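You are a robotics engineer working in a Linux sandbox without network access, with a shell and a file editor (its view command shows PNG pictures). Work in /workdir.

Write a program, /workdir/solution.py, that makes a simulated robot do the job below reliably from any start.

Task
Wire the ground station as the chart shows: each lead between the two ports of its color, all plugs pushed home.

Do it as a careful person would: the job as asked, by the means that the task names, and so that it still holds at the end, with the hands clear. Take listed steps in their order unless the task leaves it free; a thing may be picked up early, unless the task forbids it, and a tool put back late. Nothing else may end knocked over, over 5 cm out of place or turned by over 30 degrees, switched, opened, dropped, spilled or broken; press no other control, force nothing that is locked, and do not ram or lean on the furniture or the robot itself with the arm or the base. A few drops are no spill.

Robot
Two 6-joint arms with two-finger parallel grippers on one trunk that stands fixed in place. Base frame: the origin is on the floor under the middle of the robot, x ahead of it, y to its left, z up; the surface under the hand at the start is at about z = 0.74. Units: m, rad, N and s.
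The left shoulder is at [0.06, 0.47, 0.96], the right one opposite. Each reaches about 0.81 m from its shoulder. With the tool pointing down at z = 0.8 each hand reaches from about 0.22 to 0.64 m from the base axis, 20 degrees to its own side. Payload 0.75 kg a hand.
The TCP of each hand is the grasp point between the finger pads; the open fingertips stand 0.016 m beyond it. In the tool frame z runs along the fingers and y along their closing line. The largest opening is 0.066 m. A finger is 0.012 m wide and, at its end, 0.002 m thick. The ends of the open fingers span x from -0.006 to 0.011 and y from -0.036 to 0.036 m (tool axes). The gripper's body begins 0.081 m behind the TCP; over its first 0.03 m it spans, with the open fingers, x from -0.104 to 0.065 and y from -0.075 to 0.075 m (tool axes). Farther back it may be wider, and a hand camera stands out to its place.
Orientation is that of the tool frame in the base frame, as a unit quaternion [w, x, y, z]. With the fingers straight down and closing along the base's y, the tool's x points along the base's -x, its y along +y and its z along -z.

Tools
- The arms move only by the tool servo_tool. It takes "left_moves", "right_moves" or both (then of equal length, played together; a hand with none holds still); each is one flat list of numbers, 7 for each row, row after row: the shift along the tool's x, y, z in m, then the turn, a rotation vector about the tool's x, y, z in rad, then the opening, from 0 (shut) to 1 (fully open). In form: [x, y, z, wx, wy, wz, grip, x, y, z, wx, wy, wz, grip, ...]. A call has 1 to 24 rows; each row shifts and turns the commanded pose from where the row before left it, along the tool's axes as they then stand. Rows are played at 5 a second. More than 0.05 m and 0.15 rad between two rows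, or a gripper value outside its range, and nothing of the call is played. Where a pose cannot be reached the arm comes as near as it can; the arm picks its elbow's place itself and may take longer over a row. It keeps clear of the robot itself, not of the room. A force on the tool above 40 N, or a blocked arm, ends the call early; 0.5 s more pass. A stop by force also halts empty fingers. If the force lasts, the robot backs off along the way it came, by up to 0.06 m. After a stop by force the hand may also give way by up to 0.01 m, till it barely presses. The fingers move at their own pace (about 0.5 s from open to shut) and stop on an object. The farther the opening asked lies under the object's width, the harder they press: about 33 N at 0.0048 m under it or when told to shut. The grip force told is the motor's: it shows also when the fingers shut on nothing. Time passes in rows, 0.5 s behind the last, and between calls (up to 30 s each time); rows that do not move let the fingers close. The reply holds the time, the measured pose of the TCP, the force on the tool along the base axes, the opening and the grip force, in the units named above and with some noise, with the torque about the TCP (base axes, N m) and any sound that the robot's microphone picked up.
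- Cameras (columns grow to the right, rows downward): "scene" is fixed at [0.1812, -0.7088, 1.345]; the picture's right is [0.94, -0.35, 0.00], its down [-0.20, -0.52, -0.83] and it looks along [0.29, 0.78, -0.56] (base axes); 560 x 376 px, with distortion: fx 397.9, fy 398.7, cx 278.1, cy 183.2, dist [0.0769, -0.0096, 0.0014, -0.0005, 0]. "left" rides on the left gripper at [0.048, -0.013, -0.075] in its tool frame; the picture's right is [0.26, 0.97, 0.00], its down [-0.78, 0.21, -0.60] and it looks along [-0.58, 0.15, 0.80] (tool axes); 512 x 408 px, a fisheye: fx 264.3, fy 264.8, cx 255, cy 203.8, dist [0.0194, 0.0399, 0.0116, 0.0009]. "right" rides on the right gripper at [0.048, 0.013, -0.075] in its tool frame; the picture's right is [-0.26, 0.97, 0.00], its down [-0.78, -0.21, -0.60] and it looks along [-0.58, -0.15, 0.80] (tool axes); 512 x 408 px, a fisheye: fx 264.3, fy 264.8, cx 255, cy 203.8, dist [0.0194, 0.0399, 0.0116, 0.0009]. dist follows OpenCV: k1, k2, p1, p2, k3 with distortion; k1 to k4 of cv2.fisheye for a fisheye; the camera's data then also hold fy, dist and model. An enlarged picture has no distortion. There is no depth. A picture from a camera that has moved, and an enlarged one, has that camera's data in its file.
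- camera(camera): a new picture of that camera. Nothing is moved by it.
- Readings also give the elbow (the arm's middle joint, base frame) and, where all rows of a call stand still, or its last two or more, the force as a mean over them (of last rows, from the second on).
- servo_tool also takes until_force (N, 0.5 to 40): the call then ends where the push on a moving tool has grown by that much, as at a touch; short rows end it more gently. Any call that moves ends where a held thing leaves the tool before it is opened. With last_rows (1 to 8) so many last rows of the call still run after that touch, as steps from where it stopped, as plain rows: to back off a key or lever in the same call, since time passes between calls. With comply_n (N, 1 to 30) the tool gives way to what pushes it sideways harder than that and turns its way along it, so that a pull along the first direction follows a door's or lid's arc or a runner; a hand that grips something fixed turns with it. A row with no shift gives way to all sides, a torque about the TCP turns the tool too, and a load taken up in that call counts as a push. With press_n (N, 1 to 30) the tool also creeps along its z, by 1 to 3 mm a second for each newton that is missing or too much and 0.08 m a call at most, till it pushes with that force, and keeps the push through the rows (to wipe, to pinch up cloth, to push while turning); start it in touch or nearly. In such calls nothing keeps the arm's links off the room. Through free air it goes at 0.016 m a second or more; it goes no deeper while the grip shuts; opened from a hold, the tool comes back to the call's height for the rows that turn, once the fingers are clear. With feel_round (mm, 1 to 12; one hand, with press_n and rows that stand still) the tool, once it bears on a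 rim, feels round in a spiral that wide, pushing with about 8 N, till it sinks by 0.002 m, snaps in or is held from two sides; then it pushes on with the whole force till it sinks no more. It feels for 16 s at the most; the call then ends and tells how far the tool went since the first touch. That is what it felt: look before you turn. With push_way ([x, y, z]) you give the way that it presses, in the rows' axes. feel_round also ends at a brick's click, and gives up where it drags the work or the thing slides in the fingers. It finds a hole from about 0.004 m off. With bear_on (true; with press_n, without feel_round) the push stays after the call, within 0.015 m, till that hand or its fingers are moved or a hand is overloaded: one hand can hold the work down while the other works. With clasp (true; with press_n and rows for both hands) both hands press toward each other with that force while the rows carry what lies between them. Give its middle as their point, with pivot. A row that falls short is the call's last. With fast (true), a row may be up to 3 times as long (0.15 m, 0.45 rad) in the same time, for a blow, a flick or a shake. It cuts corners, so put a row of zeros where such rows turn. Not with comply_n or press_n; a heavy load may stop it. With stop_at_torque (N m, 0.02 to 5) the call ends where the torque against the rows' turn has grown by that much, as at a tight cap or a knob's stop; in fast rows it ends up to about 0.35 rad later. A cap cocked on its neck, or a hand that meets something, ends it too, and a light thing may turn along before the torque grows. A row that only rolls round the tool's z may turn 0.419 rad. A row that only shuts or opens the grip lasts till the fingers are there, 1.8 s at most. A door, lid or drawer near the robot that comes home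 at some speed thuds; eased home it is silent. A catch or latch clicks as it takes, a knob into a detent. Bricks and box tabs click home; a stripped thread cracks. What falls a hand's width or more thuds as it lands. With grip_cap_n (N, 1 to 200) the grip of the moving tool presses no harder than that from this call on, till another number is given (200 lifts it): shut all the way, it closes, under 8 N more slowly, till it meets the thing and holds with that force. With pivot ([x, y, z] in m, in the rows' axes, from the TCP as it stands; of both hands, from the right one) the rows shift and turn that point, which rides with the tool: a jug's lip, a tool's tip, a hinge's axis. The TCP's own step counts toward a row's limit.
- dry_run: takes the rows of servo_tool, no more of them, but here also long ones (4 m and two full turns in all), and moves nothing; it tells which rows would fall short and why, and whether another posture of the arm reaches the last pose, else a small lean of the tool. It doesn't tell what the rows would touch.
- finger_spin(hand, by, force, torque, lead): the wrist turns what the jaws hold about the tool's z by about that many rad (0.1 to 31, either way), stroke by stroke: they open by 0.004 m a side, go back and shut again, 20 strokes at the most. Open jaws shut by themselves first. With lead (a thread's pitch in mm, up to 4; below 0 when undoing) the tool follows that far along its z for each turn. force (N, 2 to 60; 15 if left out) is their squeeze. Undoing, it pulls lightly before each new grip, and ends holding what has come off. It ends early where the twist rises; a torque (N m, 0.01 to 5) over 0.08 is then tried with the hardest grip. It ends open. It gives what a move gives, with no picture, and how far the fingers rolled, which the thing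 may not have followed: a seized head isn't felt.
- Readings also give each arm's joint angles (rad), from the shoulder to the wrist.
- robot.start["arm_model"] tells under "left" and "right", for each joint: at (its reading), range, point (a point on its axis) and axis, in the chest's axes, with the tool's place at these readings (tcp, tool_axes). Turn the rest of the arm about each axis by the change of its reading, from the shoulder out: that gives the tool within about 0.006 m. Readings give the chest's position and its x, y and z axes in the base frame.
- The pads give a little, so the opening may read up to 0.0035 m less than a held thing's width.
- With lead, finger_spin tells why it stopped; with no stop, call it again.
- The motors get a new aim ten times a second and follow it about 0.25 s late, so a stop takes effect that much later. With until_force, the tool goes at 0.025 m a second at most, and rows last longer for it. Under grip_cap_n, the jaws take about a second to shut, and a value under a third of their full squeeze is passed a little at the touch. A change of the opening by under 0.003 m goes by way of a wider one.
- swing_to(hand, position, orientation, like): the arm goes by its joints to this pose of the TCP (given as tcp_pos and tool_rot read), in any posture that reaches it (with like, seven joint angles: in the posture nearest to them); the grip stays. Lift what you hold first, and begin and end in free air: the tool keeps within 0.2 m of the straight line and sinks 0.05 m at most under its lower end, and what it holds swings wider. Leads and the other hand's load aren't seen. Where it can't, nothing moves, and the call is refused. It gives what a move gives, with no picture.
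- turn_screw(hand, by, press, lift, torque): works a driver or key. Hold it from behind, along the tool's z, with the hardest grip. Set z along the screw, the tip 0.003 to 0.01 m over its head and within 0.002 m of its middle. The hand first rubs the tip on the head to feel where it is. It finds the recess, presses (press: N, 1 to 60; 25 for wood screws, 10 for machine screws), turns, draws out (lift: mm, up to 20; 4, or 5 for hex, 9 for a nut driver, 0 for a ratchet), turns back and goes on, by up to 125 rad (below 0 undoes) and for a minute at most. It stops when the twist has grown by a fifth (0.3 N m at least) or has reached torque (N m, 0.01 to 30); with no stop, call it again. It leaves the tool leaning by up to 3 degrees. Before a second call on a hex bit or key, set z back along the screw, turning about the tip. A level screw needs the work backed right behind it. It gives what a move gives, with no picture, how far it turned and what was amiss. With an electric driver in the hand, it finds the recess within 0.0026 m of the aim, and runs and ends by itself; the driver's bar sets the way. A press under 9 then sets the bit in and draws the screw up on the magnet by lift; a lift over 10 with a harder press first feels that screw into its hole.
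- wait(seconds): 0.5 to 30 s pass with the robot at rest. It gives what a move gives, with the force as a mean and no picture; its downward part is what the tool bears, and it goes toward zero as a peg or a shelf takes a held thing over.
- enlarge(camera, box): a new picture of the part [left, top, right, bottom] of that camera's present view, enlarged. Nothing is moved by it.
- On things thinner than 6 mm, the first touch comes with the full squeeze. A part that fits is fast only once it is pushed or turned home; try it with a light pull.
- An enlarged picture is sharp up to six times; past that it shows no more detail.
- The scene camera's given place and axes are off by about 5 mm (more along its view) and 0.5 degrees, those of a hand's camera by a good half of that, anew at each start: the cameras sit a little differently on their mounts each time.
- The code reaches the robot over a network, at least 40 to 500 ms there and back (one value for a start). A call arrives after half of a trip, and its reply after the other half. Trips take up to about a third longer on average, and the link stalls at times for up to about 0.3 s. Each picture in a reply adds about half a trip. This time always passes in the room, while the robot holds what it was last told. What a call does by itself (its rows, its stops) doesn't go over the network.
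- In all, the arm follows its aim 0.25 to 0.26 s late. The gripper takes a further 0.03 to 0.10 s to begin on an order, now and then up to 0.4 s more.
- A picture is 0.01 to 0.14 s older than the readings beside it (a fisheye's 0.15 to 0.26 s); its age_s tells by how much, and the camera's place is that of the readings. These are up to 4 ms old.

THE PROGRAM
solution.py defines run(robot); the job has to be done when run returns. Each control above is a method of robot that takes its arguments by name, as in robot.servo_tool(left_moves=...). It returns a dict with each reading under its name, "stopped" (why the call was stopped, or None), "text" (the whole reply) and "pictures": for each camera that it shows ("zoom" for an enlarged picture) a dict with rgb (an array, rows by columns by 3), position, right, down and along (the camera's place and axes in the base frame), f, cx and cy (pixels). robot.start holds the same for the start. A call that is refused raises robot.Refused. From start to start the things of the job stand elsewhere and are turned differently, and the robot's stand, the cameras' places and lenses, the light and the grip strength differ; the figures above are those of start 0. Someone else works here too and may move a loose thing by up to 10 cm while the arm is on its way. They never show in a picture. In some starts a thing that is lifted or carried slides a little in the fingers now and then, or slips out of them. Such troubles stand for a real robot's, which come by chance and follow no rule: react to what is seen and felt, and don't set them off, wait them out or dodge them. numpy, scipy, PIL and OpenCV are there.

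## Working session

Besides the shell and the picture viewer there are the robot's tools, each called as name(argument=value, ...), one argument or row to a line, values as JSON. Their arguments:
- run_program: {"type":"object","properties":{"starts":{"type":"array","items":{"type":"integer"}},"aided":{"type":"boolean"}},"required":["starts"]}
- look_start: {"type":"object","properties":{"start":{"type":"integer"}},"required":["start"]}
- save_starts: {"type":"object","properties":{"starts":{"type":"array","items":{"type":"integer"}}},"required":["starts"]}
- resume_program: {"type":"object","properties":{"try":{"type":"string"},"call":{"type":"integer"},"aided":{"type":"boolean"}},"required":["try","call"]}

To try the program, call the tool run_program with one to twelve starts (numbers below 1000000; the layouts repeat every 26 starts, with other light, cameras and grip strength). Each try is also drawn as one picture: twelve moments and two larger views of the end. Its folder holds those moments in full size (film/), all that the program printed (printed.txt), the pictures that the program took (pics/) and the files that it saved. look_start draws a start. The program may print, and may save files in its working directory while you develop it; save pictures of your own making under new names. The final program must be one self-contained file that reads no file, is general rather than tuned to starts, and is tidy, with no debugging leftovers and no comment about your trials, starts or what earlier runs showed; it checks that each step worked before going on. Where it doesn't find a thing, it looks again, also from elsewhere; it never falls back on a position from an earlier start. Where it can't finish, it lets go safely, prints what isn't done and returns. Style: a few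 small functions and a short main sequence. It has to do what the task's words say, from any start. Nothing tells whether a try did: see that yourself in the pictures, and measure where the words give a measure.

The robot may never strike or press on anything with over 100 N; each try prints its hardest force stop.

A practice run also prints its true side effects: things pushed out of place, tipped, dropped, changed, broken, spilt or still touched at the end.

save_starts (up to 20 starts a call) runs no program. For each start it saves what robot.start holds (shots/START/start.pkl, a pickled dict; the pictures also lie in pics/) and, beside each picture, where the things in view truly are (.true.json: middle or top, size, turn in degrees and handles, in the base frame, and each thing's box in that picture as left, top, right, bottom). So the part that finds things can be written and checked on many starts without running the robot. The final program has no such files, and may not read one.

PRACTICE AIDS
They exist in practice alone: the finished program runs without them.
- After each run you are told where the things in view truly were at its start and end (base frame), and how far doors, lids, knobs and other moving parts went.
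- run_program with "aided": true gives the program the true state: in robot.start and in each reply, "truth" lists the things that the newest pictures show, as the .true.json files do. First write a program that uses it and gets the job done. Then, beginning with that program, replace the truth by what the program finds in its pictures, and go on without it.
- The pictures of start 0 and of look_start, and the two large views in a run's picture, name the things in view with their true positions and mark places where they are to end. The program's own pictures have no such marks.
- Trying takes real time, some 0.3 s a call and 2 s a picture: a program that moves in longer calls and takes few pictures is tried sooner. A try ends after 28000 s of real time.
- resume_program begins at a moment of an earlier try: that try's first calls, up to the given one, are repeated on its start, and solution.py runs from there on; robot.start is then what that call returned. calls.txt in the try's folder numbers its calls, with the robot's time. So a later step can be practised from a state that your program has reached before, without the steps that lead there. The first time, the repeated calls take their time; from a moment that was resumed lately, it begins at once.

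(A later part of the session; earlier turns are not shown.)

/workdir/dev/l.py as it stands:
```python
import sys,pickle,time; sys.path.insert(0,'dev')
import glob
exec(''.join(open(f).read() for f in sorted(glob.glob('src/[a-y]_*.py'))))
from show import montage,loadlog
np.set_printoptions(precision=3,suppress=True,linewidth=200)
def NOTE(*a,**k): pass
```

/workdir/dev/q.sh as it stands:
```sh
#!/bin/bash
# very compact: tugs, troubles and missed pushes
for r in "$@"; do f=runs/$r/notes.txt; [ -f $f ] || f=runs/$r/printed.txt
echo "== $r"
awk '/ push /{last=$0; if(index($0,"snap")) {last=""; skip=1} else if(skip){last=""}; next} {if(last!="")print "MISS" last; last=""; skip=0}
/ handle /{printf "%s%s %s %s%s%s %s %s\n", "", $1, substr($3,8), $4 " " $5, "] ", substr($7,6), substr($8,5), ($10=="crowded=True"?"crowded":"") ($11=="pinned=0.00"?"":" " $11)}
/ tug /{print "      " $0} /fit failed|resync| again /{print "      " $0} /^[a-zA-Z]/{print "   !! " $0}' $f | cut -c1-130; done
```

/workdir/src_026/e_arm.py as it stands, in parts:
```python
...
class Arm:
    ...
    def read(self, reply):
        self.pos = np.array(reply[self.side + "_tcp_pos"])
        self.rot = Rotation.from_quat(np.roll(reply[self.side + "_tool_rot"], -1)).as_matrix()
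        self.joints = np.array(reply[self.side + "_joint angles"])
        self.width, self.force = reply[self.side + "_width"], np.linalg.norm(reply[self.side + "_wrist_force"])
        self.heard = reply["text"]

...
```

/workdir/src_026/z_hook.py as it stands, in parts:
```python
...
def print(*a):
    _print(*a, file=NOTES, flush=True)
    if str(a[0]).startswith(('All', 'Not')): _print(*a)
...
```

View /workdir/runs/026_start63/film.png

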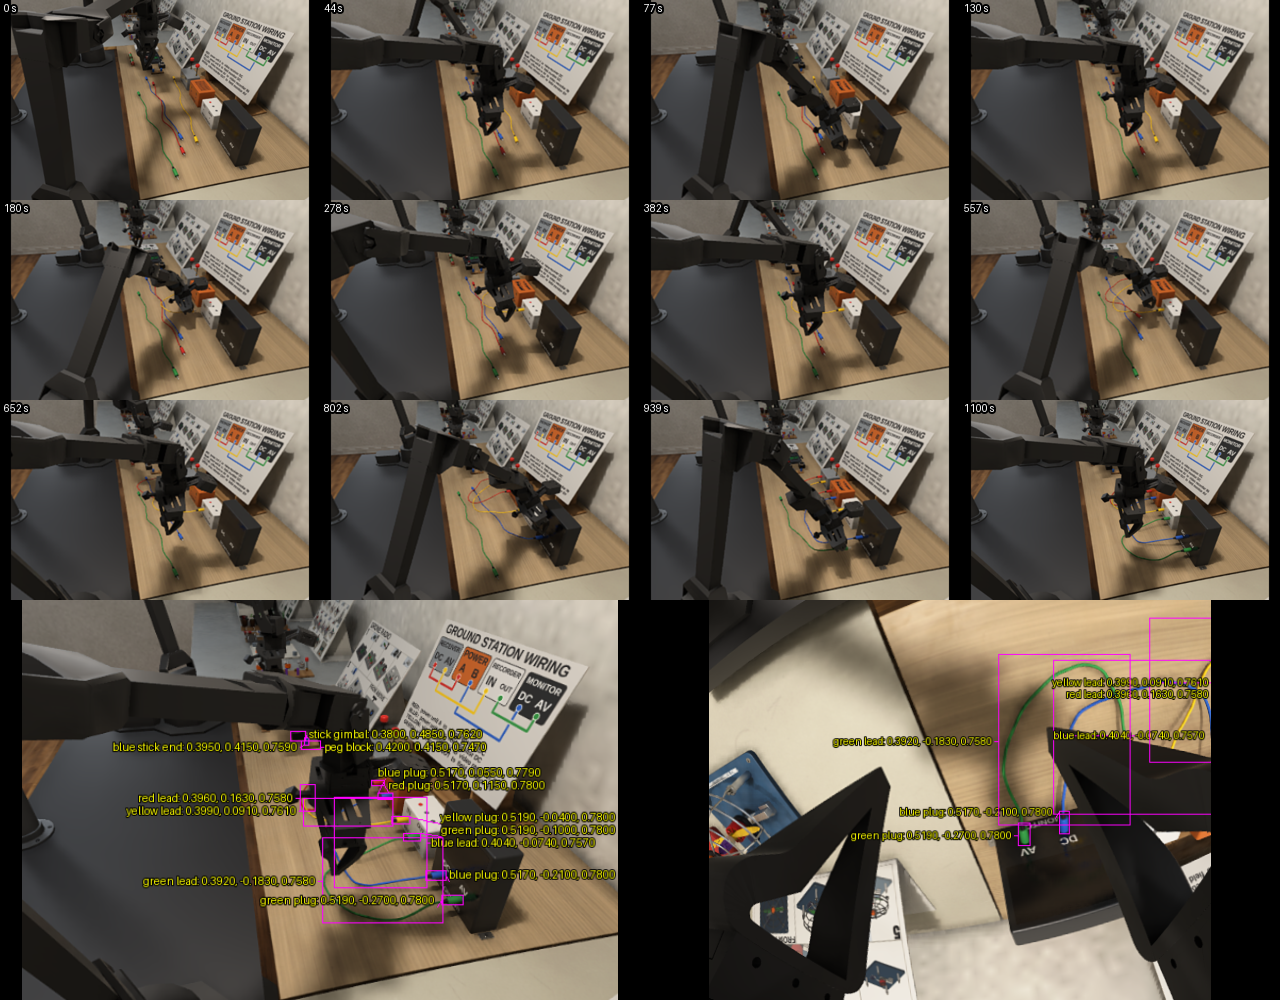

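run_program(
  starts=[104,105,106,107,108,109,110,111,112,113,117,118],
  aided=true,
)

```text
start 104: the program ran to its end; ended at 1188 s after 1103 calls; force stops 0; side effects: none; picture: runs/027_start104/film.png
truly, at the start (base frame, m): red lead middle [0.43, 0.129, 0.744]; red plug middle [0.488, 0.363, 0.746], turned 177.0 degrees; red plug middle [0.369, -0.104, 0.746], turned 178.0 degrees; blue lead middle [0.315, -0.03, 0.743]; blue plug middle [0.33, 0.217, 0.746], turned 177.0 degrees; blue plug middle [0.303, -0.278, 0.746], turned 177.0 degrees; yellow lead middle [0.439, -0.002, 0.743]; yellow plug middle [0.418, 0.247, 0.746], turned -179.0 degrees; yellow plug middle [0.458, -0.251, 0.746], turned -176.0 degrees; green lead middle [0.284, 0.059, 0.743]; green plug middle [0.311, 0.307, 0.746], turned 174.0 degrees; green plug middle [0.256, -0.19, 0.746], turned 174.0 degrees; blue stick end middle [0.395, 0.415, 0.759], turned -90.0 degrees; blue stick end middle [0.445, 0.415, 0.759], turned -90.0 degrees; peg block middle [0.42, 0.415, 0.747], turned -90.0 degrees; wiring chart middle [0.706, 0.128, 0.923], turned -89.0 degrees
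truly, at the end (base frame, m): red lead middle [0.397, 0.179, 0.756]; red plug middle [0.517, 0.27, 0.78], turned 91.0 degrees; red plug middle [0.517, 0.115, 0.78], turned -92.0 degrees; blue lead middle [0.404, -0.077, 0.76]; blue plug middle [0.517, 0.055, 0.78], turned 89.0 degrees; blue plug middle [0.517, -0.21, 0.78], turned -91.0 degrees; yellow lead middle [0.398, 0.084, 0.761]; yellow plug middle [0.519, 0.21, 0.78], turned 90.0 degrees; green lead middle [0.392, -0.184, 0.758]; green plug middle [0.519, -0.1, 0.78], turned 90.0 degrees; green plug middle [0.519, -0.27, 0.78], turned -89.0 degrees; blue stick end middle [0.395, 0.415, 0.759], turned -90.0 degrees; peg block middle [0.42, 0.415, 0.747], turned -90.0 degrees; blue stick end middle [0.445, 0.415, 0.759], turned -90.0 degrees; stick gimbal middle [0.38, 0.485, 0.762], turned -90.0 degrees; stick gimbal middle [0.465, 0.485, 0.762], turned -90.0 degrees
All eight plugs are home.

start 105: the program ran to its end; ended at 972 s after 953 calls; force stops 0; side effects: none; picture: runs/027_start105/film.png
truly, at the start (base frame, m): red lead middle [0.318, 0.121, 0.743]; red plug middle [0.291, 0.364, 0.746], turned -173.0 degrees; red plug middle [0.377, -0.113, 0.746], turned -150.0 degrees; blue lead middle [0.357, -0.007, 0.743]; blue plug middle [0.313, 0.225, 0.75], turned -163.0 degrees; blue plug middle [0.357, -0.243, 0.746], turned -175.0 degrees; yellow lead middle [0.457, 0.023, 0.743]; yellow plug middle [0.477, 0.272, 0.746], turned 175.0 degrees; yellow plug middle [0.436, -0.226, 0.746], turned 175.0 degrees; green lead middle [0.242, 0.0, 0.743]; green plug middle [0.248, 0.25, 0.746], turned 179.0 degrees; green plug middle [0.236, -0.25, 0.746], turned 179.0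 degrees; blue stick end middle [0.395, 0.415, 0.759], turned -90.0 degrees; blue stick end middle [0.445, 0.415, 0.759], turned -90.0 degrees; peg block middle [0.42, 0.415, 0.747], turned -90.0 degrees; stick gimbal middle [0.38, 0.485, 0.762], turned -90.0 degrees
truly, at the end (base frame, m): red lead middle [0.393, 0.18, 0.759]; red plug middle [0.517, 0.27, 0.78], turned 92.0 degrees; red plug middle [0.517, 0.115, 0.78], turned -92.0 degrees; blue lead middle [0.404, -0.076, 0.758]; blue plug middle [0.517, 0.055, 0.78], turned 91.0 degrees; blue plug middle [0.517, -0.21, 0.78], turned -92.0 degrees; yellow lead middle [0.4, 0.084, 0.757]; yellow plug middle [0.519, 0.21, 0.78], turned 91.0 degrees; green lead middle [0.392, -0.185, 0.757]; green plug middle [0.519, -0.1, 0.78], turned 93.0 degrees; green plug middle [0.519, -0.27, 0.78], turned -89.0 degrees; blue stick end middle [0.395, 0.415, 0.759], turned -90.0 degrees; peg block middle [0.42, 0.415, 0.747], turned -90.0 degrees; blue stick end middle [0.445, 0.415, 0.759], turned -90.0 degrees; stick gimbal middle [0.38, 0.485, 0.762], turned -90.0 degrees; stick gimbal middle [0.465, 0.485, 0.762], turned -90.0 degrees
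All eight plugs are home.

start 106: the program ran to its end; ended at 826 s after 854 calls; force stops 0; side effects: none; picture: runs/027_start106/film.png
truly, at the start (base frame, m): red lead middle [0.405, 0.127, 0.743]; red plug middle [0.343, 0.366, 0.746], turned -170.0 degrees; red plug middle [0.467, -0.113, 0.746], turned -166.0 degrees; blue lead middle [0.349, 0.118, 0.744]; blue plug middle [0.392, 0.361, 0.746], turned 175.0 degrees; blue plug middle [0.304, -0.124, 0.746], turned 172.0 degrees; yellow lead middle [0.357, 0.024, 0.744]; yellow plug middle [0.403, 0.269, 0.746], turned 170.0 degrees; yellow plug middle [0.332, -0.224, 0.746], turned -179.0 degrees; green lead middle [0.355, -0.002, 0.743]; green plug middle [0.334, 0.244, 0.746], turned 175.0 degrees; green plug middle [0.375, -0.247, 0.746], turned 180.0 degrees; blue stick end middle [0.445, 0.465, 0.759], turned -90.0 degrees; blue stick end middle [0.395, 0.465, 0.759], turned -90.0 degrees; peg block middle [0.42, 0.465, 0.747], turned -90.0 degrees; stick gimbal middle [0.465, 0.535, 0.762], turned -90.0 degrees
truly, at the end (base frame, m): red lead middle [0.45, 0.184, 0.772]; red plug middle [0.516, 0.319, 0.78], turned 92.0 degrees; red plug middle [0.517, 0.165, 0.78], turned -90.0 degrees; blue lead middle [0.406, -0.022, 0.755]; blue plug middle [0.517, 0.105, 0.78], turned 89.0 degrees; blue plug middle [0.517, -0.16, 0.78], turned -89.0 degrees; yellow lead middle [0.41, 0.11, 0.757]; yellow plug middle [0.519, 0.26, 0.78], turned 92.0 degrees; yellow plug middle [0.519, 0.01, 0.78], turned -81.0 degrees; green lead middle [0.404, -0.099, 0.758]; green plug middle [0.519, -0.049, 0.78], turned 88.0 degrees; green plug middle [0.519, -0.22, 0.78], turned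 -89.0 degrees; stick gimbal middle [0.465, 0.535, 0.762], turned -90.0 degrees; wire guard middle [0.363, -0.65, 0.833], turned -90.0 degrees; lithium cell middle [0.285, 0.628, 0.757], turned -90.0 degrees; cracked propeller middle [0.363, -0.65, 0.806], turned -90.0 degrees
All eight plugs are home.

start 107: the program ran to its end; ended at 1101 s after 919 calls; force stops 0; side effects: none; picture: runs/027_start107/film.png
truly, at the start (base frame, m): red lead middle [0.407, 0.164, 0.743]; red plug middle [0.45, 0.408, 0.746], turned 170.0 degrees; red plug middle [0.367, -0.08, 0.746], turned 173.0 degrees; blue lead middle [0.358, 0.017, 0.743]; blue plug middle [0.34, 0.264, 0.746], turned -175.0 degrees; blue plug middle [0.379, -0.23, 0.746], turned -175.0 degrees; yellow lead middle [0.461, 0.065, 0.743]; yellow plug middle [0.473, 0.315, 0.746], turned 177.0 degrees; yellow plug middle [0.446, -0.184, 0.746], turned 177.0 degrees; green lead middle [0.302, 0.118, 0.743]; green plug middle [0.315, 0.368, 0.746], turned 177.0 degrees; green plug middle [0.289, -0.132, 0.746], turned 177.0 degrees; blue stick end middle [0.395, 0.465, 0.759], turned -90.0 degrees; blue stick end middle [0.445, 0.465, 0.759], turned -90.0 degrees; peg block middle [0.42, 0.465, 0.747], turned -90.0 degrees; wiring chart middle [0.711, 0.212, 0.923], turned -82.0 degrees
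truly, at the end (base frame, m): red lead middle [0.392, 0.232, 0.759]; red plug middle [0.517, 0.32, 0.78], turned 90.0 degrees; red plug middle [0.517, 0.165, 0.78], turned -89.0 degrees; blue lead middle [0.405, -0.027, 0.756]; blue plug middle [0.517, 0.106, 0.78], turned 92.0 degrees; yellow lead middle [0.4, 0.135, 0.756]; yellow plug middle [0.519, 0.26, 0.78], turned 92.0 degrees; yellow plug middle [0.519, 0.01, 0.78], turned -91.0 degrees; green lead middle [0.392, -0.133, 0.759]; green plug middle [0.519, -0.05, 0.78], turned 83.0 degrees; green plug middle [0.519, -0.22, 0.78], turned -89.0 degrees; blue stick end middle [0.395, 0.465, 0.759], turned -90.0 degrees; peg block middle [0.42, 0.465, 0.747], turned -90.0 degrees; blue stick end middle [0.445, 0.465, 0.759], turned -90.0 degrees; stick gimbal middle [0.38, 0.535, 0.762], turned -90.0 degrees; stick gimbal middle [0.465, 0.535, 0.762], turned -90.0 degrees
All eight plugs are home.

start 108: the program ran to its end; ended at 1456 s after 1039 calls; force stops 0; side effects: none; picture: runs/027_start108/film.png
truly, at the start (base frame, m): red lead middle [0.417, 0.088, 0.745]; red plug middle [0.444, 0.335, 0.746], turned -6.0 degrees; red plug middle [0.389, -0.159, 0.746], turned -7.0 degrees; blue lead middle [0.305, 0.019, 0.744]; blue plug middle [0.299, 0.263, 0.746], turned -178.0 degrees; blue plug middle [0.317, -0.221, 0.746], turned -170.0 degrees; yellow lead middle [0.371, 0.094, 0.743]; yellow plug middle [0.319, 0.338, 0.746], turned -170.0 degrees; yellow plug middle [0.433, -0.147, 0.746], turned -167.0 degrees; green lead middle [0.291, -0.062, 0.743]; green plug middle [0.289, 0.184, 0.746], turned 171.0 degrees; green plug middle [0.305, -0.309, 0.746], turned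 -177.0 degrees; blue stick end middle [0.395, 0.415, 0.759], turned -90.0 degrees; blue stick end middle [0.445, 0.415, 0.759], turned -90.0 degrees; peg block middle [0.42, 0.415, 0.747], turned -90.0 degrees; stick gimbal middle [0.38, 0.485, 0.762], turned -90.0 degrees
truly, at the end (base frame, m): red lead middle [0.413, 0.139, 0.775]; red plug middle [0.517, 0.27, 0.78], turned -89.0 degrees; red plug middle [0.516, 0.115, 0.78], turned 91.0 degrees; blue lead middle [0.404, -0.072, 0.756]; blue plug middle [0.517, 0.056, 0.78], turned 88.0 degrees; blue plug middle [0.517, -0.21, 0.78], turned -90.0 degrees; yellow lead middle [0.409, 0.068, 0.778]; yellow plug middle [0.519, 0.21, 0.78], turned 91.0 degrees; yellow plug middle [0.519, -0.04, 0.78], turned -89.0 degrees; green lead middle [0.392, -0.183, 0.759]; green plug middle [0.519, -0.1, 0.78], turned 87.0 degrees; green plug middle [0.519, -0.27, 0.78], turned -90.0 degrees; blue stick end middle [0.395, 0.415, 0.759], turned -90.0 degrees; peg block middle [0.42, 0.415, 0.747], turned -90.0 degrees; blue stick end middle [0.445, 0.415, 0.759], turned -90.0 degrees; stick gimbal middle [0.38, 0.485, 0.762], turned -90.0 degrees
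All eight plugs are home.

start 109: the program ran to its end; ended at 938 s after 913 calls; force stops 0; side effects: none; picture: runs/027_start109/film.png
truly, at the start (base frame, m): red lead middle [0.445, 0.067, 0.743]; red plug middle [0.423, 0.313, 0.746], turned -173.0 degrees; red plug middle [0.496, -0.173, 0.746], turned -167.0 degrees; blue lead middle [0.331, 0.064, 0.743]; blue plug middle [0.339, 0.312, 0.746], turned 178.0 degrees; blue plug middle [0.324, -0.183, 0.746], turned 178.0 degrees; yellow lead middle [0.463, -0.036, 0.744]; yellow plug middle [0.515, 0.209, 0.746], turned 168.0 degrees; yellow plug middle [0.394, -0.276, 0.746], turned 162.0 degrees; green lead middle [0.276, 0.1, 0.743]; green plug middle [0.275, 0.35, 0.746], turned -180.0 degrees; green plug middle [0.278, -0.15, 0.746], turned -180.0 degrees; wiring chart middle [0.707, -0.012, 0.923], turned -100.0 degrees
truly, at the end (base frame, m): red lead middle [0.399, 0.165, 0.758]; red plug middle [0.517, 0.27, 0.78], turned 87.0 degrees; red plug middle [0.517, 0.115, 0.78], turned -91.0 degrees; blue lead middle [0.405, -0.079, 0.757]; blue plug middle [0.517, 0.055, 0.78], turned 89.0 degrees; blue plug middle [0.517, -0.21, 0.78], turned -90.0 degrees; yellow lead middle [0.4, 0.086, 0.758]; yellow plug middle [0.519, 0.21, 0.78], turned 91.0 degrees; yellow plug middle [0.519, -0.04, 0.78], turned -90.0 degrees; green lead middle [0.392, -0.184, 0.759]; green plug middle [0.519, -0.1, 0.78], turned 87.0 degrees; green plug middle [0.519, -0.27, 0.78], turned -90.0 degrees; blue stick end middle [0.395, 0.415, 0.759], turned -90.0 degrees; peg block middle [0.42, 0.415, 0.747], turned -90.0 degrees; blue stick end middle [0.445, 0.415, 0.759], turned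 -90.0 degrees; stick gimbal middle [0.38, 0.485, 0.762], turned -90.0 degrees
All eight plugs are home.

start 110: the program ran to its end; ended at 1499 s after 1192 calls; force stops 0; side effects: none; picture: runs/027_start110/film.png
truly, at the start (base frame, m): red lead middle [0.427, 0.108, 0.743]; red plug middle [0.481, 0.35, 0.746], turned 167.0 degrees; red plug middle [0.372, -0.133, 0.746], turned 167.0 degrees; blue lead middle [0.346, 0.107, 0.743]; blue plug middle [0.362, 0.354, 0.746], turned 177.0 degrees; blue plug middle [0.332, -0.14, 0.746], turned 177.0 degrees; yellow lead middle [0.442, -0.004, 0.743]; yellow plug middle [0.498, 0.24, 0.746], turned 167.0 degrees; yellow plug middle [0.384, -0.247, 0.746], turned 167.0 degrees; green lead middle [0.277, 0.079, 0.743]; green plug middle [0.281, 0.329, 0.746], turned 179.0 degrees; green plug middle [0.272, -0.171, 0.746], turned 179.0 degrees; blue stick end middle [0.395, 0.465, 0.759], turned -90.0 degrees; blue stick end middle [0.445, 0.465, 0.759], turned -90.0 degrees; peg block middle [0.42, 0.465, 0.747], turned -90.0 degrees; stick gimbal middle [0.38, 0.535, 0.762], turned -90.0 degrees
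truly, at the end (base frame, m): red lead middle [0.419, 0.194, 0.765]; red plug middle [0.517, 0.32, 0.78], turned -87.0 degrees; red plug middle [0.517, 0.165, 0.78], turned 88.0 degrees; blue lead middle [0.405, -0.029, 0.756]; blue plug middle [0.517, 0.105, 0.78], turned 86.0 degrees; blue plug middle [0.516, -0.16, 0.779], turned -83.0 degrees; yellow lead middle [0.405, 0.14, 0.757]; yellow plug middle [0.519, 0.26, 0.78], turned -90.0 degrees; yellow plug middle [0.519, 0.01, 0.78], turned -90.0 degrees; green lead middle [0.392, -0.134, 0.758]; green plug middle [0.519, -0.05, 0.78], turned 93.0 degrees; green plug middle [0.519, -0.22, 0.78], turned -89.0 degrees; blue stick end middle [0.395, 0.465, 0.759], turned -90.0 degrees; peg block middle [0.42, 0.465, 0.747], turned -90.0 degrees; blue stick end middle [0.445, 0.465, 0.759], turned -90.0 degrees; stick gimbal middle [0.38, 0.535, 0.762], turned -90.0 degrees
All eight plugs are home.

start 111: the program ran to its end; ended at 1607 s after 1292 calls; force stops 0; side effects: none; picture: runs/027_start111/film.png
truly, at the start (base frame, m): red lead middle [0.454, 0.036, 0.743]; red plug middle [0.491, 0.275, 0.746], turned -175.0 degrees; red plug middle [0.394, -0.201, 0.746], turned 173.0 degrees; blue lead middle [0.379, 0.113, 0.743]; blue plug middle [0.345, 0.359, 0.746], turned -173.0 degrees; blue plug middle [0.419, -0.132, 0.746], turned -172.0 degrees; yellow lead middle [0.456, -0.026, 0.744]; yellow plug middle [0.415, 0.22, 0.746], turned -170.0 degrees; yellow plug middle [0.487, -0.274, 0.746], turned -171.0 degrees; green lead middle [0.273, 0.095, 0.743]; green plug middle [0.272, 0.345, 0.746], turned -180.0 degrees; green plug middle [0.274, -0.155, 0.746],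 turned -180.0 degrees; blue stick end middle [0.395, 0.415, 0.759], turned -90.0 degrees; blue stick end middle [0.445, 0.415, 0.759], turned -90.0 degrees; peg block middle [0.42, 0.415, 0.747], turned -90.0 degrees; wiring chart middle [0.713, 0.037, 0.923], turned -95.0 degrees
truly, at the end (base frame, m): red lead middle [0.392, 0.203, 0.758]; red plug middle [0.517, 0.27, 0.78], turned 89.0 degrees; red plug middle [0.517, 0.115, 0.78], turned -93.0 degrees; blue lead middle [0.45, -0.021, 0.768]; blue plug middle [0.516, 0.056, 0.78], turned 86.0 degrees; blue plug middle [0.517, -0.209, 0.78], turned -92.0 degrees; yellow lead middle [0.437, 0.113, 0.769]; yellow plug middle [0.519, 0.21, 0.78], turned 92.0 degrees; yellow plug middle [0.519, -0.04, 0.78], turned -91.0 degrees; green lead middle [0.392, -0.184, 0.759]; green plug middle [0.519, -0.1, 0.78], turned 88.0 degrees; green plug middle [0.519, -0.27, 0.78], turned -90.0 degrees; blue stick end middle [0.395, 0.415, 0.759], turned -90.0 degrees; peg block middle [0.42, 0.415, 0.747], turned -90.0 degrees; blue stick end middle [0.445, 0.415, 0.759], turned -90.0 degrees; stick gimbal middle [0.38, 0.485, 0.762], turned -90.0 degrees
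All eight plugs are home.

start 112: the program ran to its end; ended at 785 s after 773 calls; force stops 0; side effects: none; picture: runs/027_start112/film.png
truly, at the start (base frame, m): red lead middle [0.318, 0.124, 0.743]; red plug middle [0.296, 0.371, 0.746], turned -174.0 degrees; red plug middle [0.348, -0.122, 0.746], turned -172.0 degrees; blue lead middle [0.326, 0.0, 0.744]; blue plug middle [0.333, 0.246, 0.746], turned 174.0 degrees; blue plug middle [0.324, -0.248, 0.746], turned -179.0 degrees; yellow lead middle [0.422, -0.04, 0.743]; yellow plug middle [0.39, 0.208, 0.746], turned -173.0 degrees; yellow plug middle [0.451, -0.288, 0.746], turned -173.0 degrees; green lead middle [0.248, -0.062, 0.743]; green plug middle [0.245, 0.188, 0.746], turned -179.0 degrees; green plug middle [0.251, -0.312, 0.746], turned -179.0 degrees; blue stick end middle [0.395, 0.415, 0.759], turned -90.0 degrees; blue stick end middle [0.445, 0.415, 0.759], turned -90.0 degrees; peg block middle [0.42, 0.415, 0.747], turned -90.0 degrees; wiring chart middle [0.725, 0.066, 0.923], turned -81.0 degrees
truly, at the end (base frame, m): red lead middle [0.391, 0.184, 0.759]; red plug middle [0.516, 0.27, 0.78], turned 91.0 degrees; red plug middle [0.517, 0.115, 0.78], turned -91.0 degrees; blue lead middle [0.404, -0.078, 0.757]; blue plug middle [0.517, 0.055, 0.78], turned 90.0 degrees; blue plug middle [0.517, -0.21, 0.78], turned -90.0 degrees; yellow lead middle [0.4, 0.087, 0.757]; yellow plug middle [0.519, 0.21, 0.78], turned 91.0 degrees; yellow plug middle [0.519, -0.04, 0.78], turned -90.0 degrees; green lead middle [0.392, -0.184, 0.759]; green plug middle [0.519, -0.1, 0.78], turned 89.0 degrees; green plug middle [0.519, -0.27, 0.78], turned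 -90.0 degrees; blue stick end middle [0.395, 0.415, 0.759], turned -90.0 degrees; peg block middle [0.42, 0.415, 0.747], turned -90.0 degrees; blue stick end middle [0.445, 0.415, 0.759], turned -90.0 degrees; stick gimbal middle [0.38, 0.485, 0.762], turned -90.0 degrees
All eight plugs are home.

start 113: the program ran to its end; ended at 1094 s after 961 calls; force stops 0; side effects: none; picture: runs/027_start113/film.png
truly, at the start (base frame, m): red lead middle [0.403, 0.082, 0.744]; red plug middle [0.364, 0.327, 0.746], turned -173.0 degrees; red plug middle [0.468, -0.157, 0.746], turned -161.0 degrees; blue lead middle [0.258, 0.094, 0.743]; blue plug middle [0.236, 0.34, 0.746], turned -178.0 degrees; blue plug middle [0.281, -0.152, 0.746], turned -178.0 degrees; yellow lead middle [0.443, 0.028, 0.743]; yellow plug middle [0.49, 0.273, 0.746], turned 171.0 degrees; yellow plug middle [0.395, -0.217, 0.746], turned 175.0 degrees; green lead middle [0.248, 0.01, 0.744]; green plug middle [0.284, 0.254, 0.746], turned 166.0 degrees; green plug middle [0.251, -0.237, 0.746], turned -175.0 degrees; blue stick end middle [0.395, 0.415, 0.759], turned -90.0 degrees; blue stick end middle [0.445, 0.415, 0.759], turned -90.0 degrees; peg block middle [0.42, 0.415, 0.747], turned -90.0 degrees; stick gimbal middle [0.38, 0.485, 0.762], turned -90.0 degrees
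truly, at the end (base frame, m): red lead middle [0.411, 0.153, 0.762]; red plug middle [0.517, 0.27, 0.78], turned 88.0 degrees; red plug middle [0.517, 0.116, 0.78], turned -92.0 degrees; blue lead middle [0.405, -0.083, 0.756]; blue plug middle [0.517, 0.056, 0.78], turned 91.0 degrees; blue plug middle [0.517, -0.21, 0.78], turned -91.0 degrees; yellow lead middle [0.427, 0.087, 0.759]; yellow plug middle [0.519, 0.21, 0.78], turned 91.0 degrees; yellow plug middle [0.519, -0.04, 0.78], turned -94.0 degrees; green lead middle [0.41, -0.141, 0.766]; green plug middle [0.519, -0.1, 0.78], turned -93.0 degrees; green plug middle [0.519, -0.27, 0.78], turned 90.0 degrees; blue stick end middle [0.395, 0.415, 0.759], turned -90.0 degrees; peg block middle [0.42, 0.415, 0.747], turned -90.0 degrees; blue stick end middle [0.445, 0.415, 0.759], turned -90.0 degrees; stick gimbal middle [0.38, 0.485, 0.762], turned -90.0 degrees
All eight plugs are home.

start 117: the program ran to its end; ended at 839 s after 838 calls; force stops 0; side effects: none; picture: runs/027_start117/film.png
truly, at the start (base frame, m): red lead middle [0.349, 0.025, 0.743]; red plug middle [0.317, 0.27, 0.746], turned -173.0 degrees; red plug middle [0.381, -0.219, 0.746], turned -175.0 degrees; blue lead middle [0.36, 0.045, 0.744]; blue plug middle [0.424, 0.284, 0.746], turned 169.0 degrees; blue plug middle [0.313, -0.194, 0.746], turned 178.0 degrees; yellow lead middle [0.41, -0.093, 0.743]; yellow plug middle [0.411, 0.157, 0.746], turned 175.0 degrees; yellow plug middle [0.419, -0.343, 0.746], turned -178.0 degrees; green lead middle [0.273, -0.076, 0.743]; green plug middle [0.241, 0.172, 0.746], turned -173.0 degrees; green plug middle [0.304, -0.324, 0.746], turned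 -173.0 degrees; blue stick end middle [0.395, 0.365, 0.759], turned -90.0 degrees; blue stick end middle [0.445, 0.365, 0.759], turned -90.0 degrees; peg block middle [0.42, 0.365, 0.747], turned -90.0 degrees; stick gimbal middle [0.38, 0.435, 0.762], turned -90.0 degrees
truly, at the end (base frame, m): red lead middle [0.391, 0.143, 0.759]; red plug middle [0.517, 0.22, 0.78], turned 87.0 degrees; red plug middle [0.517, 0.066, 0.78], turned -93.0 degrees; blue lead middle [0.402, -0.119, 0.758]; blue plug middle [0.517, 0.006, 0.78], turned 88.0 degrees; blue plug middle [0.516, -0.259, 0.78], turned -93.0 degrees; yellow lead middle [0.399, 0.032, 0.758]; yellow plug middle [0.519, 0.16, 0.78], turned 91.0 degrees; yellow plug middle [0.519, -0.09, 0.78], turned -89.0 degrees; green lead middle [0.392, -0.235, 0.759]; green plug middle [0.519, -0.15, 0.78], turned 90.0 degrees; green plug middle [0.519, -0.32, 0.78], turned -90.0 degrees; blue stick end middle [0.395, 0.365, 0.759], turned -90.0 degrees; peg block middle [0.42, 0.365, 0.747], turned -90.0 degrees; blue stick end middle [0.445, 0.365, 0.759], turned -90.0 degrees; stick gimbal middle [0.38, 0.435, 0.762], turned -90.0 degrees
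All eight plugs are home.

start 118: the program ran to its end; ended at 1581 s after 1430 calls; force stops 0; side effects: none; picture: runs/027_start118/film.png
truly, at the start (base frame, m): red lead middle [0.417, -0.08, 0.744]; red plug middle [0.467, 0.161, 0.746], turned 170.0 degrees; red plug middle [0.369, -0.321, 0.746], turned 172.0 degrees; blue lead middle [0.428, -0.157, 0.744]; blue plug middle [0.485, 0.083, 0.746], turned 169.0 degrees; blue plug middle [0.367, -0.394, 0.746], turned 168.0 degrees; yellow lead middle [0.436, -0.117, 0.743]; yellow plug middle [0.406, 0.132, 0.746], turned -177.0 degrees; yellow plug middle [0.456, -0.365, 0.746], turned -176.0 degrees; green lead middle [0.296, -0.055, 0.743]; green plug middle [0.308, 0.194, 0.746], turned 177.0 degrees; green plug middle [0.284, -0.305, 0.746], turned 177.0 degrees; blue stick end middle [0.395, 0.315, 0.759], turned -90.0 degrees; blue stick end middle [0.445, 0.315, 0.759], turned -90.0 degrees; peg block middle [0.42, 0.315, 0.747], turned -90.0 degrees; stick gimbal middle [0.38, 0.385, 0.762], turned -90.0 degrees
truly, at the end (base frame, m): red lead middle [0.401, 0.056, 0.76]; red plug middle [0.517, 0.17, 0.78], turned 91.0 degrees; red plug middle [0.517, 0.015, 0.78], turned -90.0 degrees; blue lead middle [0.41, -0.156, 0.771]; blue plug middle [0.515, -0.045, 0.78], turned 89.0 degrees; blue plug middle [0.516, -0.311, 0.78], turned -90.0 degrees; yellow lead middle [0.4, -0.013, 0.758]; yellow plug middle [0.519, 0.11, 0.78], turned 91.0 degrees; yellow plug middle [0.519, -0.14, 0.78], turned -89.0 degrees; green lead middle [0.392, -0.282, 0.758]; green plug middle [0.519, -0.2, 0.78], turned 89.0 degrees; green plug middle [0.519, -0.37, 0.78], turned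 -90.0 degrees; blue stick end middle [0.395, 0.315, 0.759], turned -90.0 degrees; stick gimbal middle [0.38, 0.385, 0.762], turned -90.0 degrees; peg block middle [0.42, 0.315, 0.747], turned -90.0 degrees; blue stick end middle [0.445, 0.315, 0.759], turned -90.0 degrees
All eight plugs are home.
```

```bash
cd /workdir; dev/q.sh 027_start118 | cut -c1-120; grep -B1 -A1 "seated port=POWERB" runs/027_start118/notes.txt | cut -c1-140 | grep -v "^--"; python3 - <<'EOF'
import re,glob,collections,numpy as np
D=collections.defaultdict(list)
for f in sorted(glob.glob('runs/02[4-7]_*/notes.txt')):
    L=open(f).read().split('\n')
    for i,l in enumerate(L):
        if ' label ' in l:
            port=re.search(r'port=(\w+)',L[i-1])[1]; t=re.search(r'true=\(\[([^,]+), ([^,]+), ([^\]]+)\], ([^,]+), ([^)]+)\)',L[i-2])
            if not t: continue
            sc=float(re.search(r'score=(\S+)',l)[1]); r=[float(x) for x in re.search(r'rise=\[(.*?)\]',l)[1].split()]
            av=port in('RECEIVERAV','RECORDERIN','RECORDEROUT','MONITORAV')
            D[(av,float(t[1]))].append((sc,r[2],f[5:-10],l.split()[0],port))
for k in sorted(D):
    v=D[k]; r=np.array([x[1] for x in v if x[0]>=0.5])
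    print(k,len(v),'lowscore',len(v)-len(r), np.percentile(r,[0,5,25,50,75,95,100]).round(1) if len(r) else '', [x[2:] for x in v][:4] if len(v)<12 else '')
EOF
```

```text
== 027_start118
101 blue at=[0.364 -0.385] MONITORDC right 
176 blue at=[0.480 0.088] POWERB None 
       176 tug arm=left at=[0.473 0.042 0.746] angles=[26.6 0.0 30.0] end=[0.330 -0.000 0.746] room=26.00
240 blue at=[0.357 0.037] POWERB left 
321 red at=[0.457 0.164] RECEIVERDC left 
397 yellow at=[0.399 0.130] RECEIVERAV left 
478 yellow at=[0.447 -0.302] RECORDERIN None crowded
       478 tug arm=right at=[0.427 -0.241 0.746] angles=[-74.4 0.0 30.0] end=[0.390 -0.160 0.747] room=26.00
559 yellow at=[0.412 -0.218] RECORDERIN right 
637 red at=[0.349 -0.215] POWERA right 
716 green at=[0.281 -0.291] MONITORAV right 
800 green at=[0.289 0.023] RECORDEROUT right 
       894   fit failed q=0.50
       897   fit failed q=0.50
       900   fit failed q=0.50
933 blue at=[0.429 -0.153] MONITORDC None 
957 blue at=[0.427 -0.154] MONITORDC None 
981 blue at=[0.427 -0.154] MONITORDC None 
       981 tug arm=left at=[0.370 0.014 0.746] angles=[-7.4 0.0 30.0] end=[0.420 0.080 0.746] room=26.00
   !! the fingers missed the blue lead
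      1049   fit failed q=0.50
      1052   fit failed q=0.50
      1055   fit failed q=0.50
1088 blue at=[0.404 -0.170] MONITORDC right 
   !! the port MONITOR DC did not show in front of the plug
      1187   fit failed q=0.50
      1190   fit failed q=0.50
      1193   fit failed q=0.50
1226 blue at=[0.441 -0.307] MONITORDC right 
      1226 tug arm=right at=[0.415 -0.250 0.746] angles=[100.8 0.0 30.0] end=[0.390 -0.200 0.746] room=26.00
      1289   fit failed q=0.50
      1292   fit failed q=0.50
      1295   fit failed q=0.50
1328 blue at=[0.414 -0.262] MONITORDC right 
   !! All eight plugs are home.
 293   fit q=0.91 tool=[10.5 -5.6 -21.7] yaw_pitch=[-0.4 3.9] w=66.00 true=([0.517, -0.045, 0.78], 89.0, 90)
 293 seated port=POWERB off=[-0.9 1.3 -0.5]
 293 label score=0.89 rise=[-0.0 0.0 -0.8]
 523   fit q=0.91 tool=[14.0 6.3 -35.6] yaw_pitch=[-0.2 3.4] w=66.00 true=([0.517, -0.045, 0.78], 89.0, 90)
 523 seated port=POWERB off=[-2.6 0.7 -0.3]
 523 label score=0.90 rise=[-0.0 0.0 -0.8]
 871   fit q=0.91 tool=[13.8 8.9 -34.4] yaw_pitch=[-0.2 4.3] w=66.00 true=([0.517, -0.045, 0.78], 90.0, 91)
 871 seated port=POWERB off=[-2.6 0.7 -0.6]
 871 label score=0.90 rise=[-0.0 -0.2 -0.8]
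1026   fit q=0.91 tool=[11.4 10.1 -32.3] yaw_pitch=[0.1 2.0] w=65.60 true=([0.515, -0.044, 0.78], 87.0, 89)
1026 seated port=POWERB off=[-4.0 0.9 0.0]
1026 label score=0.89 rise=[-0.0 -0.2 0.0]
1164   fit q=0.91 tool=[12.4 9.6 -31.7] yaw_pitch=[0.2 2.7] w=65.60 true=([0.515, -0.045, 0.78], 88.0, 89)
1164 seated port=POWERB off=[-3.8 0.8 -0.3]
1164 label score=0.89 rise=[0.0 0.0 0.0]
1266   fit q=0.89 tool=[12.2 11.8 -32.9] yaw_pitch=[0.4 3.1] w=65.60 true=([0.515, -0.045, 0.78], 88.0, 90)
1266 seated port=POWERB off=[-4.3 0.7 -0.4]
1266 label score=0.89 rise=[0.0 0.0 0.2]
1398   fit q=0.89 tool=[11.7 12.1 -32.1] yaw_pitch=[0.4 3.5] w=65.60 true=([0.515, -0.045, 0.78], 89.0, 90)
1398 seated port=POWERB off=[-3.8 0.5 -0.6]
1398 label score=0.89 rise=[0.0 0.0 0.2]
(False, 0.513) 2 lowscore 0 [1.2 1.2 1.2 1.3 1.3 1.4 1.4] [('025_start49', '740', 'MONITORDC'), ('026_start75', '644', 'MONITORDC')]
(False, 0.515) 13 lowscore 0 [0.  0.  0.  0.  0.2 0.2 0.2] 
(False, 0.516) 113 lowscore 0 [-1.2 -1.  -0.8 -0.6 -0.4 -0.4 -0.4] 
(False, 0.517) 715 lowscore 0 [-1.4 -1.2 -1.  -0.8 -0.6 -0.4 -0.2] 
(True, 0.518) 12 lowscore 0 [-0.6 -0.5 -0.4 -0.4  0.2  0.5  0.8] 
(True, 0.519) 705 lowscore 0 [-1.6 -1.2 -0.4 -0.2  0.   0.2  0.6] 
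```

```bash
cd /workdir && python3 - <<'EOF'
import re,glob,collections,numpy as np
D=collections.defaultdict(list); P=collections.defaultdict(list)
for f in sorted(glob.glob('runs/02[4-7]_*/notes.txt')):
    L=open(f).read().split('\n'); first={}
    snapped=False
    for i,l in enumerate(L):
        if ' push ' in l and 'snap' in l: snapped=True
        if ' label ' in l:
            port=re.search(r'port=(\w+)',L[i-1])[1]; t=re.search(r'true=\(\[([^,]+), ([^,]+), ([^\]]+)\], ([^,]+), ([^)]+)\)',L[i-2])
            r=[float(x) for x in re.search(r'rise=\[(.*?)\]',l)[1].split()][2]
            av=port in('RECEIVERAV','RECORDERIN','RECORDEROUT','MONITORAV')
            if snapped:
                first[port]=r; snapped=False
                if t: P[port].append((r,float(t[1])))
            elif t and port in first: D[(av,float(t[1]))].append((round(r-first[port],1),f[5:-10],l.split()[0],port,t[4],t[5]))
for k in sorted(D):
    v=D[k]; print(k,len(v),sorted(collections.Counter(x[0] for x in v).items()))
    if k in ((False,0.516),(False,0.517),(True,0.519),(True,0.518)): print('   ',[x for x in v if x[0]>=0.5])
for k in P: print(k,np.percentile([x[0] for x in P[k]],[0,10,50,90,100]),collections.Counter(x[1] for x in P[k]))
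EOF
```

```text
(False, 0.513) 2 [(2.2, 1), (2.4, 1)]
(False, 0.515) 13 [(0.6, 6), (0.8, 5), (1.0, 2)]
(False, 0.516) 94 [(-0.2, 13), (0.0, 50), (0.2, 27), (0.4, 3), (0.6, 1)]
    [(0.6, '027_start117', '829', 'MONITORDC', '-93.0', '90')]
(False, 0.517) 542 [(-0.2, 142), (0.0, 388), (0.2, 12)]
    []
(True, 0.518) 11 [(-0.2, 1), (0.0, 6), (0.2, 3), (0.8, 1)]
    [(0.8, '025_start49', '1368', 'RECEIVERAV', '91.0', '90')]
(True, 0.519) 518 [(-0.4, 1), (-0.2, 38), (0.0, 323), (0.2, 141), (0.4, 10), (0.6, 5)]
    [(0.6, '025_start49', '711', 'RECEIVERAV', '96.0', '91'), (0.6, '025_start49', '1544', 'RECEIVERAV', '94.0', '91'), (0.6, '025_start49', '1748', 'RECEIVERAV', '92.0', '90'), (0.6, '026_start76', '509', 'RECEIVERAV', '90.0', '90'), (0.6, '026_start76', '946', 'RECEIVERAV', '91.0', '90')]
RECEIVERAV [-0.6 -0.2  0.   0.2  0.4] Counter({0.519: 48})
POWERB [-1.   -1.   -0.8  -0.52 -0.4 ] Counter({0.517: 42, 0.516: 5})
POWERA [-1.  -0.8 -0.8 -0.6 -0.6] Counter({0.517: 42, 0.516: 5})
RECORDERIN [-0.4 -0.2 -0.2  0.   0.2] Counter({0.519: 47})
MONITORDC [-1.4 -1.2 -1.  -0.8 -0.4] Counter({0.517: 46, 0.516: 3})
RECEIVERDC [-0.8 -0.6 -0.4 -0.4 -0.2] Counter({0.517: 43, 0.516: 6})
MONITORAV [-1.4 -1.2 -1.  -0.8 -0.4] Counter({0.519: 46, 0.518: 1})
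RECORDEROUT [-0.4 -0.4 -0.4 -0.2  0. ] Counter({0.519: 46})
```

```bash
cd /workdir && cat dev/tr.py; python3 dev/w1.py 027_start118 540 990 3 500; grep -n "again" -A12 runs/026_start75/notes.txt | cut -c1-140 | head -20
```

```text
exec(open('dev/l.py').read())
import sys
run,colour,lo,hi=sys.argv[1],sys.argv[2],int(sys.argv[3]),int(sys.argv[4])
last=None
for e in loadlog(run):
    if lo<=e['call']<=hi:
        t=[(tuple(t['centre']),t['yaw'],t['tilt']) for t in e['truth'] or [] if t['name']==colour+' plug']
        print(e['call'],e['tag'],e['side'],e['pos'],t)
188: 656 again w=10.90
189- 657 push err=[6.3 -0.2 -0.3] push=0.00 F[-9.5 -3.5 5.5] w10.9  true [0.514, -0.21, 0.779] -84.0 93
190- 658 push err=[7.1 -0.4 -0.3] push=2.50 F[-10.4 -4.7 5.0] w10.9  true [0.515, -0.21, 0.779] -84.0 93
191- 659 push err=[8.2 -0.6 -0.1] push=5.00 F[-11.1 -4.9 4.2] w10.9  true [0.516, -0.211, 0.779] -83.0 93
192- 660 push err=[9.1 -0.6 -0.3] push=7.50 F[-14.6 -5.4 3.9] w10.9  true [0.516, -0.211, 0.779] -83.0 93
193- 661 push err=[9.3 -0.5 -0.4] push=10.00 F[-20.0 -6.2 8.2] w10.9  true [0.516, -0.21, 0.779] -83.0 93
194- 662 push err=[9.3 -0.5 -0.4] push=12.50 F[-22.8 -7.5 6.9] w10.9  true [0.517, -0.21, 0.779] -83.0 93
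195- 663 push err=[9.4 -0.5 -0.5] push=15.00 F[-24.0 -8.0 7.7] w10.9  true [0.517, -0.211, 0.779] -83.0 93
196- 664 push err=[9.5 -0.4 -0.6] push=17.50 F[-28.6 -8.3 10.0] w10.9  true [0.517, -0.211, 0.779] -82.0 93
197- 665 push err=[9.6 -0.4 -0.8] push=20.00 F[-29.7 -6.5 9.8] w10.9  true [0.517, -0.21, 0.779] -82.0 94
198- 666 push err=[10.1 -0.3 -1.0] push=22.50 F[-32.5 -9.4 9.0] w10.9  true [0.517, -0.21, 0.779] -82.0 94
199- 671   fit q=0.91 tool=[12.3 -0.4 -28.5] yaw_pitch=[-1.6 5.3] w=66.00 true=([0.516, -0.21, 0.779], -83.0, 93)
200- 671 seated port=MONITORDC off=[-0.5 0.9 -0.0]
```

View /workdir/v/g.png

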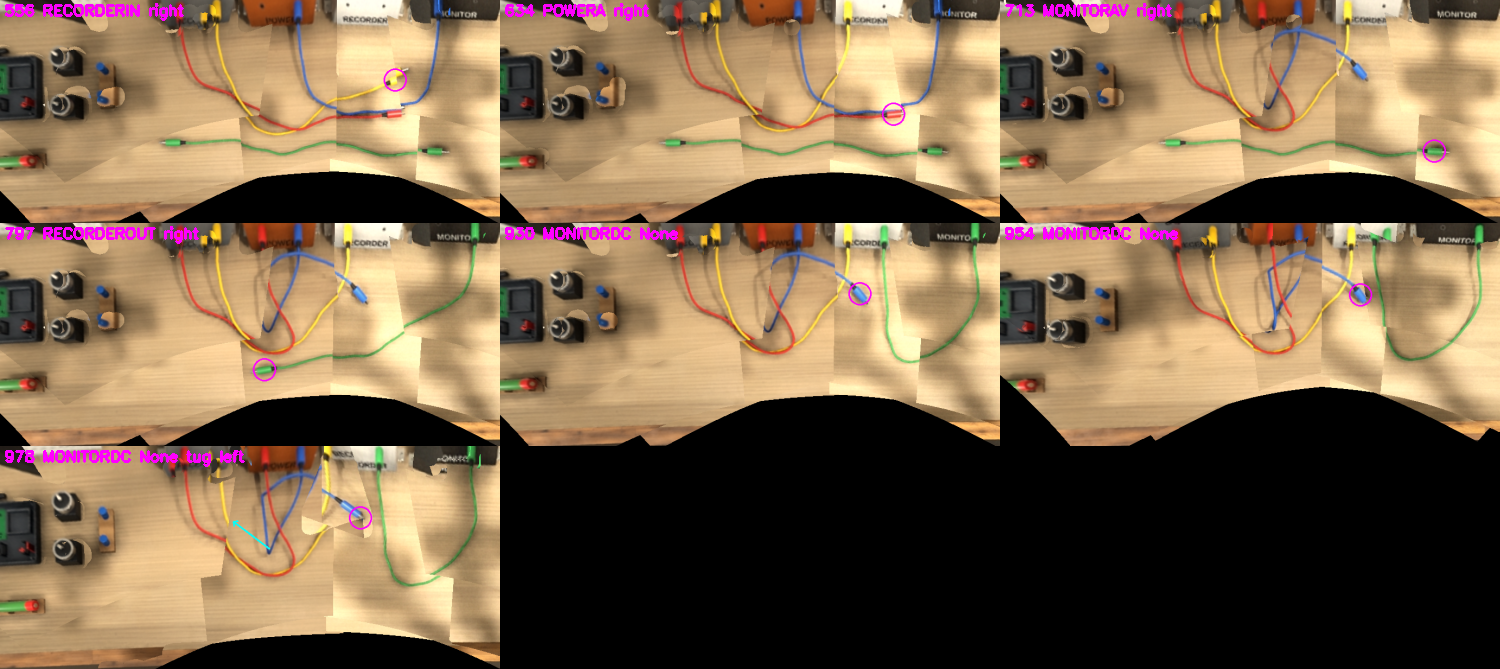

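```bash
cd /workdir && awk '$1>=637 && $1<=700' runs/027_start118/notes.txt | grep -v " down \| push " | cut -c1-160; python3 - <<'EOF'
import re,glob,collections,numpy as np
W=[]
for f in sorted(glob.glob('runs/02[1-7]_*/notes.txt')):
    L=open(f).read().split('\n'); mode=None
    for i,l in enumerate(L):
        if ' handle ' in l: mode='pick'; h=l
        if ' tug ' in l: mode='tug'
        if ' shut ' in l and mode=='pick':
            w=float(re.search(r' w=(\S+)',l)[1]); n=re.search(r' w=(\S+)',L[i+1])
            W.append((w,n and float(n[1]),f[5:-10],l.split()[0],'crowded=True' in h or not h.endswith('near=') and 'near=' in h, [x for x in L[i+1:i+4] if x[:1].isalpha()]))
print(np.percentile([w[0] for w in W],[0,1,5,50,95,99,100]))
for w in W:
    if w[0]>11.6 or w[0]<10 : print(w)
EOF
```

```text
 637 plugs seen=3 free=3
 637 handle colour=red at=[0.349 -0.215 0.746] port=POWERA arm=right bold=False crowded=False pinned=0.00 near=
 643   fit q=0.84 tool=[12.6 -2.1 -40.6] yaw_pitch=[-0.4 -0.9] w=25.80 true=([0.359, -0.223, 0.746], -173.0, 90)
 647   fit q=0.87 tool=[0.2 0.6 -14.3] yaw_pitch=[-0.1 -0.1] w=25.80 true=([0.359, -0.223, 0.746], -173.0, 90)
 661  shut at=[0.7 0.3 0.8] slant=-0.00 w=10.90
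 664   fit q=0.71 tool=[1.5 -0.7 -1.7] yaw_pitch=[-0.9 0.8] w=10.90 true=([0.358, -0.215, 0.775], -172.0, 91)
 671   fit q=0.67 tool=[1.8 -0.1 -1.5] yaw_pitch=[-1.2 0.7] w=10.90 true=([0.489, 0.02, 0.781], -90.0, 90)
 671 line score=0.90 turn=[0.0 0.9 -0.3] off=[-1.5 -0.8 0.1] hole=[0.0 0.6 0.2]
 675 before err=[-1.3 0.4 -1.1] F[-3.8 -3.3 0.7] w10.9  true [0.504, 0.016, 0.779] -96.0 89
 688   fit q=0.91 tool=[10.3 7.6 -24.1] yaw_pitch=[0.4 2.4] w=66.00 true=([0.517, 0.015, 0.78], -91.0, 90)
 688 seated port=POWERA off=[0.0 0.5 -1.4]
 688 label score=0.86 rise=[0.0 0.2 -0.6]
[ 0.  10.7 10.8 10.9 11.2 11.2 11.5]
(0.0, None, '022_start45', '345', False, ['the fingers missed the red lead'])
(0.0, None, '022_start45', '408', False, ['the fingers missed the red lead'])
```

```bash
cd /workdir && python3 dev/show.py 4 380 027_start118 620 690
```

```text
(no output)
```

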